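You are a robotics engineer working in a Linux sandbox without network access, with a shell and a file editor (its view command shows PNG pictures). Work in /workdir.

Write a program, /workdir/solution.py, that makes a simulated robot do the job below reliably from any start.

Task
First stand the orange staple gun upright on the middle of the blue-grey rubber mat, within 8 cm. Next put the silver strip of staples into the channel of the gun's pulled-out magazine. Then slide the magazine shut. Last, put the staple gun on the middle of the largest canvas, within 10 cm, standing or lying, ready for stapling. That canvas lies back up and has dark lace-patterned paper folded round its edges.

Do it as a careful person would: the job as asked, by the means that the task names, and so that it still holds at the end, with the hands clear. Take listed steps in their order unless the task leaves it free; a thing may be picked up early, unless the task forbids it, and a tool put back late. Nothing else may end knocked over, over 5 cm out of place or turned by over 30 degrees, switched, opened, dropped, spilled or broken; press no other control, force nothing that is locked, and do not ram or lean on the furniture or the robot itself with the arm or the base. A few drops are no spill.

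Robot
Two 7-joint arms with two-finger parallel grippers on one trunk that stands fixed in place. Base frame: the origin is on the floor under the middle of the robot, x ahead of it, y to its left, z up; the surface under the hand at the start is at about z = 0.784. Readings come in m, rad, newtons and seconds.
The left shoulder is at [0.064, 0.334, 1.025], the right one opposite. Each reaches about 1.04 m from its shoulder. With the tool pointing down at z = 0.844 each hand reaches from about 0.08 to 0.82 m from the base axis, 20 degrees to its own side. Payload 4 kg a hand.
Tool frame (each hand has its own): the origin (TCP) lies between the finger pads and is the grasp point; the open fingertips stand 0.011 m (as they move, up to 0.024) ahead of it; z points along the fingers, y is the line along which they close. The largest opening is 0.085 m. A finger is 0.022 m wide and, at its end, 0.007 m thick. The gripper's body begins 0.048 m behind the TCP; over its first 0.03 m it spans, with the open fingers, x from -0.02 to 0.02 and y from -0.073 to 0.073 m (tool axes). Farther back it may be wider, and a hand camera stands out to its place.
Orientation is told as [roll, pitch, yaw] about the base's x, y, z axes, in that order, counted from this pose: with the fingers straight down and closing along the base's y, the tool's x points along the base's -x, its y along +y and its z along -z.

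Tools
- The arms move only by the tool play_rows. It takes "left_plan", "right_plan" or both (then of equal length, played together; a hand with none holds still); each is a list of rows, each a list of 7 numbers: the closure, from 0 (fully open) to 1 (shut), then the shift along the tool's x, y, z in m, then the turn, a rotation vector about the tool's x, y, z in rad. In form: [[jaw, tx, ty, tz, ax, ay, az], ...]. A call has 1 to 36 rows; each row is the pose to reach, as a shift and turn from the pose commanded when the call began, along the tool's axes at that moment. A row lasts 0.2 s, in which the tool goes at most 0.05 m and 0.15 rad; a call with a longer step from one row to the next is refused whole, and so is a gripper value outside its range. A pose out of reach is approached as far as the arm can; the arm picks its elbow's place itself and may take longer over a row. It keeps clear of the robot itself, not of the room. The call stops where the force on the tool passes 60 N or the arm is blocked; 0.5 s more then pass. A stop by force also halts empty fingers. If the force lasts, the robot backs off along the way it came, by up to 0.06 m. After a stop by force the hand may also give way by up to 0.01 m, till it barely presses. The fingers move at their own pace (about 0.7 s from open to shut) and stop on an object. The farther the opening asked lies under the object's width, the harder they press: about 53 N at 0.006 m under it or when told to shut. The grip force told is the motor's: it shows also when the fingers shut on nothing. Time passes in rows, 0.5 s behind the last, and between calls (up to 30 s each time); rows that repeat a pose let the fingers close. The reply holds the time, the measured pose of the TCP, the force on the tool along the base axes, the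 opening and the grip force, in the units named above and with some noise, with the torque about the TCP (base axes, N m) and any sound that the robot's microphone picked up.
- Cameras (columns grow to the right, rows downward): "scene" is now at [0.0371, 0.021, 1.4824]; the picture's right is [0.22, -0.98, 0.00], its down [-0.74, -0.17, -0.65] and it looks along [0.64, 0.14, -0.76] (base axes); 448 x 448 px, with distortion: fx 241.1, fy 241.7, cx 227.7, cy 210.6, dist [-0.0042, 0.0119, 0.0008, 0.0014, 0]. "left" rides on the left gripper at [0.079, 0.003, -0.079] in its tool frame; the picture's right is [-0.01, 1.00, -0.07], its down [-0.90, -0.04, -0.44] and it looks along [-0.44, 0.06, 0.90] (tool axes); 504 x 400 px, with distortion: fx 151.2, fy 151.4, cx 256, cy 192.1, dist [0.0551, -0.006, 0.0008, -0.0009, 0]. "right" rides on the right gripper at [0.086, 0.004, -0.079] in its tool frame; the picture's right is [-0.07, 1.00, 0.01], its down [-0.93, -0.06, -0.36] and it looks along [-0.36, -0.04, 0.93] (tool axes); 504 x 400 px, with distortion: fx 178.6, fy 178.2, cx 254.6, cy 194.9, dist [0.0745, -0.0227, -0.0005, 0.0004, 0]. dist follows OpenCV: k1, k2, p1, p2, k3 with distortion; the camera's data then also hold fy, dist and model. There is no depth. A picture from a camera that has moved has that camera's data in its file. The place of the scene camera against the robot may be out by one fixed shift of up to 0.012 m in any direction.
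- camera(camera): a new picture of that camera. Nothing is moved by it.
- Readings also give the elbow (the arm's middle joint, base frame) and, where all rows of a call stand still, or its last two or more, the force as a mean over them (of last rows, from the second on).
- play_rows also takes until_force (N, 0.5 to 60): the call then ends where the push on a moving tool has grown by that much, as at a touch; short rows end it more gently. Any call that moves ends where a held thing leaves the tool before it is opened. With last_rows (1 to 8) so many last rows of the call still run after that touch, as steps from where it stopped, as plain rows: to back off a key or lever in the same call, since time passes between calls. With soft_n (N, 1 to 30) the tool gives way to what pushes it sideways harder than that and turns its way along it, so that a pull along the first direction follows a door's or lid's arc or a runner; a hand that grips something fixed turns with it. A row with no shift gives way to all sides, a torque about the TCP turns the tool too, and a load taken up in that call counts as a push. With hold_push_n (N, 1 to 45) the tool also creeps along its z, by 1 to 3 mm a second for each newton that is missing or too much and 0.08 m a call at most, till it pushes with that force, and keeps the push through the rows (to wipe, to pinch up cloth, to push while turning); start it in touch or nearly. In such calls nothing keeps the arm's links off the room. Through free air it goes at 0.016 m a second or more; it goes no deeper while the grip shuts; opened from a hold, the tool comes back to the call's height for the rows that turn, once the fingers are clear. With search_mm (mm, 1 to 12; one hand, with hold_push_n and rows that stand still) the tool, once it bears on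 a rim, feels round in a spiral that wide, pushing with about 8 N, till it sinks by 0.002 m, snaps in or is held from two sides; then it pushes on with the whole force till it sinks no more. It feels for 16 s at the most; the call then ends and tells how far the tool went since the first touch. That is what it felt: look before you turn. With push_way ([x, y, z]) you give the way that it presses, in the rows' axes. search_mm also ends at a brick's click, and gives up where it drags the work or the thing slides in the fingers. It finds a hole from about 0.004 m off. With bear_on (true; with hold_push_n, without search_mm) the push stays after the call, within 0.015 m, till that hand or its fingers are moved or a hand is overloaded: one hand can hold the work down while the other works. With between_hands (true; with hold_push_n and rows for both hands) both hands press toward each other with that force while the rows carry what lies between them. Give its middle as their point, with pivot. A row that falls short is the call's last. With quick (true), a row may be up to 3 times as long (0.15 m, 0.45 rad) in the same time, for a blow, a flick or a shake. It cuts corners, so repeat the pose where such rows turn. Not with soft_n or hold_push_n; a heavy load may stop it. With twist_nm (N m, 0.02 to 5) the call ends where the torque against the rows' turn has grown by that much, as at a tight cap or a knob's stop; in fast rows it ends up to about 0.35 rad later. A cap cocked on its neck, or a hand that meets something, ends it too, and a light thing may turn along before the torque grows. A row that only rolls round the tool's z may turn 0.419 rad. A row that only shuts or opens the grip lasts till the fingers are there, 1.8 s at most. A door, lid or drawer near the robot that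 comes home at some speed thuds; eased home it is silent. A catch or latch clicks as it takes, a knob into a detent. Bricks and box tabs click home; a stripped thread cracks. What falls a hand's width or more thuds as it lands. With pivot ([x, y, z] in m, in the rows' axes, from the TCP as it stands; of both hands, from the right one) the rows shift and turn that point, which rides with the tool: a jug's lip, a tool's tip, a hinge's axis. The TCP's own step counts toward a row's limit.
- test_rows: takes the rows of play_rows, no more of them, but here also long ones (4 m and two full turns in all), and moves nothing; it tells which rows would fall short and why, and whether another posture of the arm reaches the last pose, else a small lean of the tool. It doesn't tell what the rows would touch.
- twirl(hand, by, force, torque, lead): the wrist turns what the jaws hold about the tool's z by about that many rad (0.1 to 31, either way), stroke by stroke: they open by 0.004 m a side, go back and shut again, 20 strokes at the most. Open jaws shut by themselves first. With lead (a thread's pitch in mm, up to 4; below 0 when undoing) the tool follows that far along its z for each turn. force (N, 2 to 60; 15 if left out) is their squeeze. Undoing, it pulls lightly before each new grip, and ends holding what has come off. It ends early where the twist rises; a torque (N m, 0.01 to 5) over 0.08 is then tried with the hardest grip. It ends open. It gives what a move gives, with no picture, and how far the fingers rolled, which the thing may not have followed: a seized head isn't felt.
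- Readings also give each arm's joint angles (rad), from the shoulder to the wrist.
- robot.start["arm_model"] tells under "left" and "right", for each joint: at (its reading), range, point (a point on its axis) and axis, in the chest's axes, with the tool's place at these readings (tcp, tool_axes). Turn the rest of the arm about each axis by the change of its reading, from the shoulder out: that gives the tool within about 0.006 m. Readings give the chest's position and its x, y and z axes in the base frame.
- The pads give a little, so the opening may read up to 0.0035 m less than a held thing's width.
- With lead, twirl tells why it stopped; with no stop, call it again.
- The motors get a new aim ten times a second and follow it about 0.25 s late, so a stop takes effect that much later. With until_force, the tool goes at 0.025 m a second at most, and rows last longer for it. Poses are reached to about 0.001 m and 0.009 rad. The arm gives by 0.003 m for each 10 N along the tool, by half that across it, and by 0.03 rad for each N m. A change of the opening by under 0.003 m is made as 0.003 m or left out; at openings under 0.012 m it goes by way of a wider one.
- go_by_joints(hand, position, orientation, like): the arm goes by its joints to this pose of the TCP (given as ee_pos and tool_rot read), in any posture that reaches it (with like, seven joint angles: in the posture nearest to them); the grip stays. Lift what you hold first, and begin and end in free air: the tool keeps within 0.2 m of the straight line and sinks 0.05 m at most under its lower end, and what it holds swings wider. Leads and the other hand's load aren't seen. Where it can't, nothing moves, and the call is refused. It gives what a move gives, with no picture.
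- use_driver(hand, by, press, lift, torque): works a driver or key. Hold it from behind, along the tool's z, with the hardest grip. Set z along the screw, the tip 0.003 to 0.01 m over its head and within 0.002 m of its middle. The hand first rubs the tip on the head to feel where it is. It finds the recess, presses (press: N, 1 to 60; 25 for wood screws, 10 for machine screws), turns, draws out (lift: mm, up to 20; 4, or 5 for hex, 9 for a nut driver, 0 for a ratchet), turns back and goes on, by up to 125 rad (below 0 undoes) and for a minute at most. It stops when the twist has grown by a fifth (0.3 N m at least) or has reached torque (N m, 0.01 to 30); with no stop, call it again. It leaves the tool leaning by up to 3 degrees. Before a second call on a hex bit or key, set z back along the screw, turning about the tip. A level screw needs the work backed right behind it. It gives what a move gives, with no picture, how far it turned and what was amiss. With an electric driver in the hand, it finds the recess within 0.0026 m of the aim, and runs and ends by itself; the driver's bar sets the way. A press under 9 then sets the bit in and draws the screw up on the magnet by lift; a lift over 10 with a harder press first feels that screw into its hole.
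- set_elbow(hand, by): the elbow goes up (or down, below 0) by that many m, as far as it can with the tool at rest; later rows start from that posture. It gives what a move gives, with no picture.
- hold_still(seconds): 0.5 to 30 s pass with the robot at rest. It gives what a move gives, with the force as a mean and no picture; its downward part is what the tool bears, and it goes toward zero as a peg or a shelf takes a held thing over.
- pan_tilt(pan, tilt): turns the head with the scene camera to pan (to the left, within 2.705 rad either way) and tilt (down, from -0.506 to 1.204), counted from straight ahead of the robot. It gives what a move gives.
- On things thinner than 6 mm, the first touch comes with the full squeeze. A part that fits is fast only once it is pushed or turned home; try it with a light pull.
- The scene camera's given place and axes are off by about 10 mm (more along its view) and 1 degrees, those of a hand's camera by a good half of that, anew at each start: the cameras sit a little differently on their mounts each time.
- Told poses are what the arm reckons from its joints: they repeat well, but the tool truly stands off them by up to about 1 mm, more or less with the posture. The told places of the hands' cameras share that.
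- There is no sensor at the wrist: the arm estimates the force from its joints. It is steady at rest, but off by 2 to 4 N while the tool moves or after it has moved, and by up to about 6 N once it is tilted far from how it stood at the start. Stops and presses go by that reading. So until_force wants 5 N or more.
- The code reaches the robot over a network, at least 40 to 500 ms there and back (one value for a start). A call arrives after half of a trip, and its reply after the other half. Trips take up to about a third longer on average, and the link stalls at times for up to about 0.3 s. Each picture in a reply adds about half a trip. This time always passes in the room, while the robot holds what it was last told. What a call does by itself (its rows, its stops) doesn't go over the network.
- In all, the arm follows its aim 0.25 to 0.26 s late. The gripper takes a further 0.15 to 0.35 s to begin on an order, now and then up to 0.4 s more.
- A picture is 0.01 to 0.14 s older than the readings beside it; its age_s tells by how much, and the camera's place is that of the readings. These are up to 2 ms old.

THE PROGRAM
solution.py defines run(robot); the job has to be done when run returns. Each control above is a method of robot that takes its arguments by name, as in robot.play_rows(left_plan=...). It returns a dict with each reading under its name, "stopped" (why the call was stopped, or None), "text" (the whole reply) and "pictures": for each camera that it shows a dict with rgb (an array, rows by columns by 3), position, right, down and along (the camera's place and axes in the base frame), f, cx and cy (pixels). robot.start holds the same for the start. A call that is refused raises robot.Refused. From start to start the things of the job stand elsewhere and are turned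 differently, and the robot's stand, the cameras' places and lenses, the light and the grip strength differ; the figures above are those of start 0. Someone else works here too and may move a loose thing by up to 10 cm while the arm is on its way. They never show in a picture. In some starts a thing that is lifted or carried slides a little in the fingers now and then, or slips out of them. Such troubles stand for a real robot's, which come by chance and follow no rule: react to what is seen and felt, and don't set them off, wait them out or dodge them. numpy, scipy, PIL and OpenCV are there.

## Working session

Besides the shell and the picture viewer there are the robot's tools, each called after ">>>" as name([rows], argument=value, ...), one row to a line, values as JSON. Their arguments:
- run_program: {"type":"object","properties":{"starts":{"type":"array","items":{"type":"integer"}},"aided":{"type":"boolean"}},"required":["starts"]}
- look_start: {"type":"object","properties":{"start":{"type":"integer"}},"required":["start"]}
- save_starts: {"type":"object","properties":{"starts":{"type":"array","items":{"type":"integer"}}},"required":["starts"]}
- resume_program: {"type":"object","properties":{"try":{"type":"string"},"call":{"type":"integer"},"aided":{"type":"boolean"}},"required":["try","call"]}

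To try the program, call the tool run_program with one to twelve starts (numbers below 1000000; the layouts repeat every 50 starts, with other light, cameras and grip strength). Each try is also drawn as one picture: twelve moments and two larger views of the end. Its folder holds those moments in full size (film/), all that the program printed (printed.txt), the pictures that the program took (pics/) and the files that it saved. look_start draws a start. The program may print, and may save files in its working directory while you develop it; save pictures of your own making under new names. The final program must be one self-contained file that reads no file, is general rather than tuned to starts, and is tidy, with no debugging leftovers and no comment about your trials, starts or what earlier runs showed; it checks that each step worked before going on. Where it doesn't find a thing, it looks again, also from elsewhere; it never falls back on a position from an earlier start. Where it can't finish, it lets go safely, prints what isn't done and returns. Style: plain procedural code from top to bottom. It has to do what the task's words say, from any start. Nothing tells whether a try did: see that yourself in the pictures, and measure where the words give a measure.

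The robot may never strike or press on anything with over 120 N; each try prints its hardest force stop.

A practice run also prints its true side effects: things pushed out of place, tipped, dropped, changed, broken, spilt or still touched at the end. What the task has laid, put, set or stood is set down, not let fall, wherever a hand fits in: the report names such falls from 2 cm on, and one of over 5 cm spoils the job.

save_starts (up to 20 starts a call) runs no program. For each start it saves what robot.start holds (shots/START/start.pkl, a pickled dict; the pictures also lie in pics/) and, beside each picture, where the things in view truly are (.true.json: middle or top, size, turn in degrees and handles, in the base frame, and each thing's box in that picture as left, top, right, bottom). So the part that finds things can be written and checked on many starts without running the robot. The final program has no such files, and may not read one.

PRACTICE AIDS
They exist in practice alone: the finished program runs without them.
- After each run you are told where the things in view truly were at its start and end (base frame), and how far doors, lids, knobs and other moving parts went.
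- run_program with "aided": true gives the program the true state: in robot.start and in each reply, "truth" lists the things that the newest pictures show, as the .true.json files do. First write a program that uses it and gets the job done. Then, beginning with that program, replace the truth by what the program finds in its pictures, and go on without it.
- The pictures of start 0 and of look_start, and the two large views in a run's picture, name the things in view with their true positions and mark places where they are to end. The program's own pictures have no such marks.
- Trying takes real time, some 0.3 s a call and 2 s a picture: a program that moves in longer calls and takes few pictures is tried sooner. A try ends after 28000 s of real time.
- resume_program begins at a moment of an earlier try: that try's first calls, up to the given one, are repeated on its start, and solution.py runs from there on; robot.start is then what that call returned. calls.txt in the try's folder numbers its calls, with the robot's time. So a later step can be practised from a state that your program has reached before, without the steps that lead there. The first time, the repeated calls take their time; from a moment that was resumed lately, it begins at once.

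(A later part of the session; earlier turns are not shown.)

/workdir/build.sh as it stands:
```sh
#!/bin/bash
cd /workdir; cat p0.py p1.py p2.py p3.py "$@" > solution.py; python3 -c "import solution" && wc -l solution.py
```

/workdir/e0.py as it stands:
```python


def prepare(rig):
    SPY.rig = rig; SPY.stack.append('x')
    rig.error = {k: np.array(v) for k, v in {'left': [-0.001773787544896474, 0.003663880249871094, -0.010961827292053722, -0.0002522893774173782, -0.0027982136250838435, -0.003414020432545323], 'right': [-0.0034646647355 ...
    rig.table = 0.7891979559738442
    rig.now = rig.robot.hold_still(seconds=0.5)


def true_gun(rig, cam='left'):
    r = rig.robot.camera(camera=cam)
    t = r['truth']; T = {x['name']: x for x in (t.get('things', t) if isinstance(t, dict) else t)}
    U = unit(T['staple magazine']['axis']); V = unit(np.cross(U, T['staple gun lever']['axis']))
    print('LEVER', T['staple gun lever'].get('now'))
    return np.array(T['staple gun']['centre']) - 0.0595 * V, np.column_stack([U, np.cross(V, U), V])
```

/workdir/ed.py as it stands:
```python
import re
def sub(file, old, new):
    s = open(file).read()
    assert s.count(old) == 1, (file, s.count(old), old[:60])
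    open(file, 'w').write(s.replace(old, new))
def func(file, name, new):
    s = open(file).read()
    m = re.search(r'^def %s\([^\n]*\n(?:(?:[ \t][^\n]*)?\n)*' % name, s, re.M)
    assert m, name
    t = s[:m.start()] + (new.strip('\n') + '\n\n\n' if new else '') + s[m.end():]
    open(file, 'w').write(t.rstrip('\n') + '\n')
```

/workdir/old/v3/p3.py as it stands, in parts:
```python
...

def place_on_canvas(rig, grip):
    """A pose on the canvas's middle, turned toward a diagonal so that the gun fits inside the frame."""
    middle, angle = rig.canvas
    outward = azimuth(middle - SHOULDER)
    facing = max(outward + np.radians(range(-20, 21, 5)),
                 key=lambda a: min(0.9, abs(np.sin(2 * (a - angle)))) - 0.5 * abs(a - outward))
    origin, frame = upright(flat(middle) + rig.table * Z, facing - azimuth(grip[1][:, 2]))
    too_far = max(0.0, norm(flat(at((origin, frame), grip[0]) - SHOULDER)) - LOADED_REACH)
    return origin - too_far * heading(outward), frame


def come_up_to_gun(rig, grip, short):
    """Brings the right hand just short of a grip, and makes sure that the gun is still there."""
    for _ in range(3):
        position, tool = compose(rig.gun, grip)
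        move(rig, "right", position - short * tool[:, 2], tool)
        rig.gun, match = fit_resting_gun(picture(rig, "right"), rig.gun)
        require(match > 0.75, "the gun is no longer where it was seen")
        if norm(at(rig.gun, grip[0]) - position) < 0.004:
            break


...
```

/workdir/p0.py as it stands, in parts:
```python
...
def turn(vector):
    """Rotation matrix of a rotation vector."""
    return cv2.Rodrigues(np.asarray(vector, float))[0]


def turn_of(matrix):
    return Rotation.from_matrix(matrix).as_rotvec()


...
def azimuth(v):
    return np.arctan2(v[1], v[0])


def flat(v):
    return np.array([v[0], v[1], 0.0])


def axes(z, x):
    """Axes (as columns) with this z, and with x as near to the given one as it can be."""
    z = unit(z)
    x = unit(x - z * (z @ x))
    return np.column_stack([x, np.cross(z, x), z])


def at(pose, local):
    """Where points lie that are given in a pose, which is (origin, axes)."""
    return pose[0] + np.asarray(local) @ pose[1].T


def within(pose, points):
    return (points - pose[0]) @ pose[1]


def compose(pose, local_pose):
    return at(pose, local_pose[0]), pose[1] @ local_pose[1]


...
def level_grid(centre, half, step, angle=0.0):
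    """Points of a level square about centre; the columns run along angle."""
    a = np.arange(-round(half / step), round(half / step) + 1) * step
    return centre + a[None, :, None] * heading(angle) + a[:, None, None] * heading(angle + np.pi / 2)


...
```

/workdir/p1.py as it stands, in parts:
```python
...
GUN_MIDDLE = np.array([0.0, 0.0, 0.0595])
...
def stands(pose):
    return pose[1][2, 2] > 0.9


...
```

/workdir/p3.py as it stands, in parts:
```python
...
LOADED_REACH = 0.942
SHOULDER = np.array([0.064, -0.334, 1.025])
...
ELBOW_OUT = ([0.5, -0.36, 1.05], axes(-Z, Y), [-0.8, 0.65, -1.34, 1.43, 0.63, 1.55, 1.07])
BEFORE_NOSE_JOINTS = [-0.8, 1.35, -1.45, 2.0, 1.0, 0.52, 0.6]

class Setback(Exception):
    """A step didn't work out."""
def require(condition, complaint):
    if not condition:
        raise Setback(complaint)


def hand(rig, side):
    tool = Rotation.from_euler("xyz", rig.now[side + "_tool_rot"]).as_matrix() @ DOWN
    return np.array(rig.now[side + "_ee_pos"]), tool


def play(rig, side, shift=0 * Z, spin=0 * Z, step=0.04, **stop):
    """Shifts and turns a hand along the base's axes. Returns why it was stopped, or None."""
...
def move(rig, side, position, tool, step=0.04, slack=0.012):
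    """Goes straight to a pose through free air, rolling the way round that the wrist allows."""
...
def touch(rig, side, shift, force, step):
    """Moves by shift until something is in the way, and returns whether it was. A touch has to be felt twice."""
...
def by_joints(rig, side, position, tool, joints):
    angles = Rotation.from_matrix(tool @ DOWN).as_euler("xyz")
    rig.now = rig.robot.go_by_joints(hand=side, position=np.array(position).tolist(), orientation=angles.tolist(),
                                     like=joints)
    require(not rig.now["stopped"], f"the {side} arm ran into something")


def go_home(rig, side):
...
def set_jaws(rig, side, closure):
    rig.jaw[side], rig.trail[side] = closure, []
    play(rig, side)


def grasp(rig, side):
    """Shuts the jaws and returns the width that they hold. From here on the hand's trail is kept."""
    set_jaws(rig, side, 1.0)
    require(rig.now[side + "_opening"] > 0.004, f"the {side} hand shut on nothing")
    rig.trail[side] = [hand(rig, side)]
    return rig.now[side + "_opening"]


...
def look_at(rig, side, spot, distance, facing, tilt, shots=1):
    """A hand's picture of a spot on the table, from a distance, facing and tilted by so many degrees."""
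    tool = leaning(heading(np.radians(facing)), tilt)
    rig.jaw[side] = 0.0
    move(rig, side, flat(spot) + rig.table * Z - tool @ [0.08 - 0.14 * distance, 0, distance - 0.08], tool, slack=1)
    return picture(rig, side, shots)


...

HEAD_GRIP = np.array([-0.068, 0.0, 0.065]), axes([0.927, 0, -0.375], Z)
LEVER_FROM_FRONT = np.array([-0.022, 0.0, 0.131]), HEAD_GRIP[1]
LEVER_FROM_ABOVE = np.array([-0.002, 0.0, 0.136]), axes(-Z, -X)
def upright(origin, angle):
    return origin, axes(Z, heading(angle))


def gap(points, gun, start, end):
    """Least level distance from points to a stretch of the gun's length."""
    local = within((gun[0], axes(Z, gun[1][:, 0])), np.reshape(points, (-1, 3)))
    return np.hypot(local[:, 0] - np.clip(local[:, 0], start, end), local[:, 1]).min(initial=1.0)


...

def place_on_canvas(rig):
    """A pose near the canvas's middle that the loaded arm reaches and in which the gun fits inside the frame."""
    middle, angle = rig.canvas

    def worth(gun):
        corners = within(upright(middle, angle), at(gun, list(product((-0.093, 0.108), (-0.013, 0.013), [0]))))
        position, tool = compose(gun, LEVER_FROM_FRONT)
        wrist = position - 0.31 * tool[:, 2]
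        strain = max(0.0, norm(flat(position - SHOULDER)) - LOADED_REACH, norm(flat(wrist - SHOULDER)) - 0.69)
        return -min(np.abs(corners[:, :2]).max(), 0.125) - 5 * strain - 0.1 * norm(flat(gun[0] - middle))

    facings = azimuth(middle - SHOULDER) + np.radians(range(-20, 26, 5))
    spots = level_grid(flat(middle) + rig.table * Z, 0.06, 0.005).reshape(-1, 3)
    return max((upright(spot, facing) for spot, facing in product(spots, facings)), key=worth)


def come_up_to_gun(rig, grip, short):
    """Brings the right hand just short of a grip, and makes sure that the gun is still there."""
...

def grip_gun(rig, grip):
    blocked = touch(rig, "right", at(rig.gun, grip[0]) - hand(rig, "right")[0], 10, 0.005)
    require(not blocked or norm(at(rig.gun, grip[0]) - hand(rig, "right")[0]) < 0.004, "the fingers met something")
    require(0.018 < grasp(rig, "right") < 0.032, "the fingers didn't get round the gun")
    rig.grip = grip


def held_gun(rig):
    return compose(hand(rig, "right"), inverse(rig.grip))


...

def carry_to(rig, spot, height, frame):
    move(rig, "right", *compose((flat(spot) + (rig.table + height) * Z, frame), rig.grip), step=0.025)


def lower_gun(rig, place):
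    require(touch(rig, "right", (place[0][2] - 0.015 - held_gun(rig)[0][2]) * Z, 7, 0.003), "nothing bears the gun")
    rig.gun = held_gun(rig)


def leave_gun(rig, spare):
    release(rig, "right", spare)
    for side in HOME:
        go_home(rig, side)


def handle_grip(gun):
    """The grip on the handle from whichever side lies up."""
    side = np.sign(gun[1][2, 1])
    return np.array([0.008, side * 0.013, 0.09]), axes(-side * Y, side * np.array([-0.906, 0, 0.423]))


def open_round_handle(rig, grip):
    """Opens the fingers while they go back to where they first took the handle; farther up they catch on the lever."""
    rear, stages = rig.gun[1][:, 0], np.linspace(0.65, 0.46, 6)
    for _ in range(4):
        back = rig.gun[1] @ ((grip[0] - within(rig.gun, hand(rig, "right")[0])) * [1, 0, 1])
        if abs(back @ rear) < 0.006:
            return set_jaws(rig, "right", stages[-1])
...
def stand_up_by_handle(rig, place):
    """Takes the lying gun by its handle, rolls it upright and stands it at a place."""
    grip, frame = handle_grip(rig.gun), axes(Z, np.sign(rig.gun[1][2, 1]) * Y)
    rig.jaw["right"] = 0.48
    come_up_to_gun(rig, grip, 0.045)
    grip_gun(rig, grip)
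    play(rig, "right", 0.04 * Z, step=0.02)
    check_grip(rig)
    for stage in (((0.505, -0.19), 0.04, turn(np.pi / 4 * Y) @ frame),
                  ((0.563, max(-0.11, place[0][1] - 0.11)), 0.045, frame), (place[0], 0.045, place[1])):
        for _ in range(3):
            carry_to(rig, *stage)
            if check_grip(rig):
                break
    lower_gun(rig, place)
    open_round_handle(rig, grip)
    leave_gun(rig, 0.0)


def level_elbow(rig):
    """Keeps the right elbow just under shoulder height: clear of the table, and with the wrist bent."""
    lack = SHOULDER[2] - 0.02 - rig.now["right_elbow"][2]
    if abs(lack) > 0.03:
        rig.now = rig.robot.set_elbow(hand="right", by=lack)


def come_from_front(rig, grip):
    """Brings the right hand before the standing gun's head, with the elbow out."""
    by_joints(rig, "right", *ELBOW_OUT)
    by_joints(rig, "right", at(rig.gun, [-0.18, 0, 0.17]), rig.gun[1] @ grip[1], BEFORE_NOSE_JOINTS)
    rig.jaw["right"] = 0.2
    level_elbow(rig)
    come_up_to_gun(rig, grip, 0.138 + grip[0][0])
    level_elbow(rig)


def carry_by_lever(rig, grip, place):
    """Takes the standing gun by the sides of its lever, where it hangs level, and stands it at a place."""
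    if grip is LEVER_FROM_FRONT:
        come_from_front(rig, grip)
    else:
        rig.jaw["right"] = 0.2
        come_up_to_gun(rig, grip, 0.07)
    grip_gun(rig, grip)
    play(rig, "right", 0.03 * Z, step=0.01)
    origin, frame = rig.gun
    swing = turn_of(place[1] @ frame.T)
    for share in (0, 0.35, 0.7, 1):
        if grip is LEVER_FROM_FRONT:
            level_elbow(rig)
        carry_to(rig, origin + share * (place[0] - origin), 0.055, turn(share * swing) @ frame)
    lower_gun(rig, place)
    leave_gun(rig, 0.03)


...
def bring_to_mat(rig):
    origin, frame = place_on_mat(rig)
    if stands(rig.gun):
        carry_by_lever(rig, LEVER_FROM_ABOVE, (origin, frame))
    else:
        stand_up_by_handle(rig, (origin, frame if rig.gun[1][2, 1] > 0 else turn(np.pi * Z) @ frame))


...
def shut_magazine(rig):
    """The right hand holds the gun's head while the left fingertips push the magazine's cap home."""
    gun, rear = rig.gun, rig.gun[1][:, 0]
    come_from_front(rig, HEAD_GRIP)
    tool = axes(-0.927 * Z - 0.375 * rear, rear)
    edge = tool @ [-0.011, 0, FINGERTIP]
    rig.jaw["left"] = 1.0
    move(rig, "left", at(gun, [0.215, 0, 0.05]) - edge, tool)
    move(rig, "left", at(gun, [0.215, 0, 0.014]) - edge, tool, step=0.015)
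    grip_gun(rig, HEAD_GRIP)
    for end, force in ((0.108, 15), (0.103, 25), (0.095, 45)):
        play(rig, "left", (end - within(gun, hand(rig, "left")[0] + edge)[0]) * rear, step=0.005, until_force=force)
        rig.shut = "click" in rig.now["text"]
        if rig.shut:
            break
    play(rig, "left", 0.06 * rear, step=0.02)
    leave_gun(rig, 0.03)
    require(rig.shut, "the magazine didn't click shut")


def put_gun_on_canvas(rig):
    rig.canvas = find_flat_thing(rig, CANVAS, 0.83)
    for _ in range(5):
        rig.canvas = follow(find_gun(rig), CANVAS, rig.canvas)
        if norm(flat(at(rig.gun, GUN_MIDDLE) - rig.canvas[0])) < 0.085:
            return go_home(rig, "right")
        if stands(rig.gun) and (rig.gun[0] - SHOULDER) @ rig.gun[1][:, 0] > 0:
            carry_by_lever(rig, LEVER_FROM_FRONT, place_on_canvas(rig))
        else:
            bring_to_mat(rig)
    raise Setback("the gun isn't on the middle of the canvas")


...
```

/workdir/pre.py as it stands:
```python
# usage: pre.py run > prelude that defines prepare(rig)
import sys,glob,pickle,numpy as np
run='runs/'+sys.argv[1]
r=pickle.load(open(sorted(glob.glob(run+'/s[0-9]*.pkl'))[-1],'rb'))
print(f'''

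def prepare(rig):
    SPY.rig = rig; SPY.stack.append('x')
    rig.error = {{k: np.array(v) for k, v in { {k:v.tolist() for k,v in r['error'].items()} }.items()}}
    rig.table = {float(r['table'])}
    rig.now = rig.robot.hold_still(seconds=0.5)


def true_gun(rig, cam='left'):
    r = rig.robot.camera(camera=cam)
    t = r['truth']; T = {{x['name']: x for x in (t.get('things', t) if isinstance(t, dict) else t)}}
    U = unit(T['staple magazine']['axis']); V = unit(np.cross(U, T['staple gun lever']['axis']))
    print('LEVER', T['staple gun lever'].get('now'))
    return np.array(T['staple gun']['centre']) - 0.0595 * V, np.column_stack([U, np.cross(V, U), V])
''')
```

```bash
cd /workdir && python3 - <<'E'
from ed import *
func('p3.py','place_on_canvas','''
def place_on_canvas(rig, grip):
    """A pose near the canvas's middle that the loaded arm reaches and in which the gun fits inside the frame."""
    middle, angle = rig.canvas
    box = list(product((-0.093, 0.108), (-0.013, 0.013), (0.0, 0.15)))
    roll, height = (0.0, 0.0) if stands(rig.gun) else (upper_side(rig.gun) * np.pi / 2, 0.014)
    back_to_front = np.pi * (grip[1][0, 2] < 0)

    def worth(gun):
        corners = within(upright(middle, angle), at(gun, box))
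        position, tool = compose(gun, grip)
        wrist = position - 0.31 * tool[:, 2]
        strain = max(0.0, norm(flat(position - SHOULDER)) - LOADED_REACH, norm(flat(wrist - SHOULDER)) - 0.69)
        off_middle = norm(flat(at(gun, GUN_MIDDLE) - middle))
        return -min(np.abs(corners[:, :2]).max(), 0.125) - 5 * strain - 0.1 * off_middle

    facings = azimuth(middle - SHOULDER) + back_to_front + np.radians(range(-20, 26, 5))
    frames = [turn(facing * Z) @ turn(roll * X) for facing in facings]
    spots = level_grid(flat(middle) + (rig.table + height) * Z, 0.06, 0.005).reshape(-1, 3)
    return max(((spot - flat(frame @ GUN_MIDDLE), frame) for spot, frame in product(spots, frames)), key=worth)
''')
sub('p3.py','''def gap(points''','''def upper_side(gun):
    return np.sign(gun[1][2, 1])


def gap(points''')
func('p3.py','handle_grip','''
def handle_grip(gun):
    """The grip on the lying gun's handle from straight above."""
    side = upper_side(gun)
    return np.array([0.008, side * 0.013, 0.09]), axes(-side * Y, side * np.array([-0.906, 0, 0.423]))


def base_grip(gun):
    """The grip on the lying gun's base, with the fingers slanting away from the robot so that they reach far."""
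    side, away = upper_side(gun), np.sign((gun[0] - SHOULDER) @ gun[1][:, 0])
    return np.array([-0.012, side * 0.012, 0.0235]), axes([0.79 * away, -0.62 * side, 0], side * Y)
''')
sub('p3.py','axes(Z, np.sign(rig.gun[1][2, 1]) * Y)','axes(Z, upper_side(rig.gun) * Y)')
sub('p3.py','frame if rig.gun[1][2, 1] > 0 else','frame if upper_side(rig.gun) > 0 else')
func('p3.py','grip_gun','''
def grip_gun(rig, grip, width):
    blocked = touch(rig, "right", at(rig.gun, grip[0]) - hand(rig, "right")[0], 10, 0.005)
    require(not blocked or norm(at(rig.gun, grip[0]) - hand(rig, "right")[0]) < 0.004, "the fingers met something")
    require(abs(grasp(rig, "right") - width) < 0.007, "the fingers didn't get round the gun")
    rig.grip = grip
''')
sub('p3.py','''    grip_gun(rig, grip)
    play(rig, "right", 0.04''','''    grip_gun(rig, grip, THICKNESS)
    play(rig, "right", 0.04''')
sub('p3.py','grip_gun(rig, HEAD_GRIP)','grip_gun(rig, HEAD_GRIP, THICKNESS)')
sub('p3.py','HEAD_GRIP = ','THICKNESS = 0.025\nBASE_HEIGHT = 0.046\nHEAD_GRIP = ')
func('p3.py','come_from_front','''
def come_from_front(rig, grip):
    """Brings the right hand before the gun's near end, with the elbow out."""
    position, tool = compose(rig.gun, grip)
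    short = 0.138 + grip[0][0] if stands(rig.gun) else 0.06
    by_joints(rig, "right", *ELBOW_OUT)
    by_joints(rig, "right", flat(position - (short + 0.05) * tool[:, 2]) + (rig.table + 0.175) * Z, tool,
              FROM_FRONT_JOINTS)
    rig.jaw["right"] = 0.2
    level_elbow(rig)
    come_up_to_gun(rig, grip, short)
    level_elbow(rig)
''')
sub('p3.py','BEFORE_NOSE_JOINTS = ','FROM_FRONT_JOINTS = ')
func('p3.py','carry_by_lever','''
def carry_level(rig, grip, place):
    """Takes the gun as it stands or lies, by a grip in which it hangs level, and sets it down at a place."""
    from_front = grip is not LEVER_FROM_ABOVE
    if from_front:
        come_from_front(rig, grip)
    else:
        rig.jaw["right"] = 0.2
        come_up_to_gun(rig, grip, 0.07)
    grip_gun(rig, grip, THICKNESS if stands(rig.gun) else BASE_HEIGHT)
    play(rig, "right", 0.03 * Z, step=0.01)
    origin, frame = rig.gun
    swing = turn_of(place[1] @ frame.T)[2] * Z
    for rest in (1, 0.65, 0.3, 0):
        if from_front:
            level_elbow(rig)
        carry_to(rig, place[0] + rest * flat(origin - place[0]) + 0.055 * Z, turn(-rest * swing) @ place[1])
    lower_gun(rig, place)
    leave_gun(rig, 0.03 if stands(rig.gun) else 0.016)
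''')
func('p3.py','carry_to','''
def carry_to(rig, origin, frame):
    move(rig, "right", *compose((origin, frame), rig.grip), step=0.025)
''')
sub('p3.py','''    for stage in (((0.505, -0.19), 0.04, turn(np.pi / 4 * Y) @ frame),
                  ((0.563, max(-0.11, place[0][1] - 0.11)), 0.045, frame), (place[0], 0.045, place[1])):''',
'''    for stage in (([0.505, -0.19, rig.table + 0.04], turn(np.pi / 4 * Y) @ frame),
                  ([0.563, max(-0.11, place[0][1] - 0.11), rig.table + 0.045], frame),
                  (place[0] + 0.039 * Z, place[1])):''')
sub('p3.py','carry_by_lever(rig, LEVER_FROM_ABOVE','carry_level(rig, LEVER_FROM_ABOVE')
sub('p3.py','''        if stands(rig.gun) and (rig.gun[0] - SHOULDER) @ rig.gun[1][:, 0] > 0:
            carry_by_lever(rig, LEVER_FROM_FRONT, place_on_canvas(rig))
        else:
            bring_to_mat(rig)''','''        outward = flat(rig.gun[0] - SHOULDER)
        if outward @ rig.gun[1][:, 0] > 0 if stands(rig.gun) else norm(outward) > 0.62:
            grip = LEVER_FROM_FRONT if stands(rig.gun) else base_grip(rig.gun)
            carry_level(rig, grip, place_on_canvas(rig, grip))
        else:
            bring_to_mat(rig)''')
E
grep -n "shut_magazine" runs/028_start5/printed.txt -B2 | cut -c1-120; grep -n "shut_magazine" runs/029_start15/printed.txt -B1 | cut -c1-120
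cat > e8.py <<'E'

DROPS = [(0.16, 0.3)]
_job = do_job
def do_job(rig):
    if not rig.views:
        prepare(rig)
        rig.views = [look_at(rig, 'right', (0.45, -0.05), 0.4, 30, 15)]
        rig.gun = true_gun(rig, 'right'); rig.shut = True
        go_home(rig, 'right')
    _job(rig)
_carry = carry_to
def carry_to(rig, origin, frame):
    if DROPS and rig.canvas and norm(flat(origin - rig.canvas[0])) < DROPS[0][0]:
        d, roll = DROPS.pop(0)
        here = held_gun(rig)[0]
        k = min(np.linspace(0, 1, 50), key=lambda k: abs(norm(flat(here + k * (origin - here) - rig.canvas[0])) - d))
        _carry(rig, here + k * (origin - here), frame @ turn(roll * X))
        set_jaws(rig, 'right', 0.0); rig.robot.hold_still(seconds=1); rig.gun = held_gun(rig); set_jaws(rig, 'right', 1.0)
        raise Setback('INJECTED')
    _carry(rig, origin, frame)
E
python3 pre.py 028_start5 > e0.py; ./build.sh dbg.py e0.py e8.py
```

```text
190-   162 pic right TRUE ([ 0.393  -0.065   0.7945] rpy[ 0.   0.  91.7]) strip [0.388, 0.082, 0.802] -179.0/0 silic [0.
191-> come_up_to_gun/fit_resting_gun (([ 0.3913 -0.0671  0.7961] rpy[ 0.   0.2 92.7]) 0.9480) 0.0s
192:> shut_magazine/come_up_to_gun None 0.1s
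--
204-   174 go_by_ R t292 [0.5003, -0.3601, 1.0501] F[-0.4, 1.0, 0.1] o0.0583/0 q[-0.79  0.63 -1.3   1.42  0.6   1.53  1.
205-   175 go_by_ R t296 [0.4201, -0.3402, 1.0199] F[-0.1, -0.2, -1.9] o0.0583/0 q[-0.05  0.16 -0.02  1.78  0.    1.21  
206:> do_job/shut_magazine None 0.1s
167-> come_up_to_gun/fit_resting_gun (([0.406  0.058  0.7805] rpy[ 0.   0.3 90.2]) 0.9454) 0.0s
168:> shut_magazine/come_up_to_gun None 0.1s
--
181-   161 go_by_ R t269 [0.4205, -0.3401, 1.02] F[-0.6, 0.0, 0.8] o0.0580/0 q[-0.04  0.16 -0.01  1.77  0.    1.22  0.03
182:> do_job/shut_magazine None 0.1s
1332 solution.py
```

```bash
cd /workdir && ls && cat build.sh && cat e8.py && cat e0.py | head -30 && wc -l p0.py p1.py p2.py p3.py
```

```text
F.npy
build.sh
cal.pkl
dbg.py
ds.py
e0.py
e1.py
e2.py
e3.py
e4.py
e5.py
e6.py
e7.py
e8.py
ed.py
lg.sh
ls.sh
mc.py
mg.sh
mk.py
montage.py
mp.py
old
p0.py
p1.py
p2.py
p3.py
pics
pre.py
runs
shots
sm.sh
solution.py
start0
t1.py
t10.py
t11.py
t12.py
t13.py
t14.py
t15.py
t16.py
t17.py
t18.py
t19.py
t2.py
t20.py
t21.py
t22.py
t23.py
t24.py
t3.py
t30.py
t31.py
t32.py
t33.py
t34.py
t4.py
t40.py
t41.py
t42.py
t43.py
t44.py
t45.py
t46.py
t5.py
t6.py
t7.py
t8.py
t9.py
tr.py
v
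vis0.py
x1.py
x2.py
x3.py
x4.py
x5.py
x6.py
x7.py
xkin.py
xlib.py
#!/bin/bash
cd /workdir; cat p0.py p1.py p2.py p3.py "$@" > solution.py; python3 -c "import solution" && wc -l solution.py

DROPS = [(0.16, 0.3)]
_job = do_job
def do_job(rig):
    if not rig.views:
        prepare(rig)
        rig.views = [look_at(rig, 'right', (0.45, -0.05), 0.4, 30, 15)]
        rig.gun = true_gun(rig, 'right'); rig.shut = True
        go_home(rig, 'right')
    _job(rig)
_carry = carry_to
def carry_to(rig, origin, frame):
    if DROPS and rig.canvas and norm(flat(origin - rig.canvas[0])) < DROPS[0][0]:
        d, roll = DROPS.pop(0)
        here = held_gun(rig)[0]
        k = min(np.linspace(0, 1, 50), key=lambda k: abs(norm(flat(here + k * (origin - here) - rig.canvas[0])) - d))
        _carry(rig, here + k * (origin - here), frame @ turn(roll * X))
        set_jaws(rig, 'right', 0.0); rig.robot.hold_still(seconds=1); rig.gun = held_gun(rig); set_jaws(rig, 'right', 1.0)
        raise Setback('INJECTED')
    _carry(rig, origin, frame)


def prepare(rig):
    SPY.rig = rig; SPY.stack.append('x')
    rig.error = {k: np.array(v) for k, v in {'left': [-0.0018935587703231703, 0.003742840498320054, -0.010871718390600353, -0.0003065287814103321, -0.0032988672144921116, -0.0032827517312587775], 'right': [-0.0033187457861463595, -0.004942281153476358, 0.005276855906926234, -0.005578880186202542, 0.010031541207735223, 0.005409130049209372]}.items()}
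    rig.table = 0.7893030572159243
    rig.now = rig.robot.hold_still(seconds=0.5)


def true_gun(rig, cam='left'):
    r = rig.robot.camera(camera=cam)
    t = r['truth']; T = {x['name']: x for x in (t.get('things', t) if isinstance(t, dict) else t)}
    U = unit(T['staple magazine']['axis']); V = unit(np.cross(U, T['staple gun lever']['axis']))
    print('LEVER', T['staple gun lever'].get('now'))
    return np.array(T['staple gun']['centre']) - 0.0595 * V, np.column_stack([U, np.cross(V, U), V])

  201 p0.py
  143 p1.py
  167 p2.py
  717 p3.py
 1228 total
```

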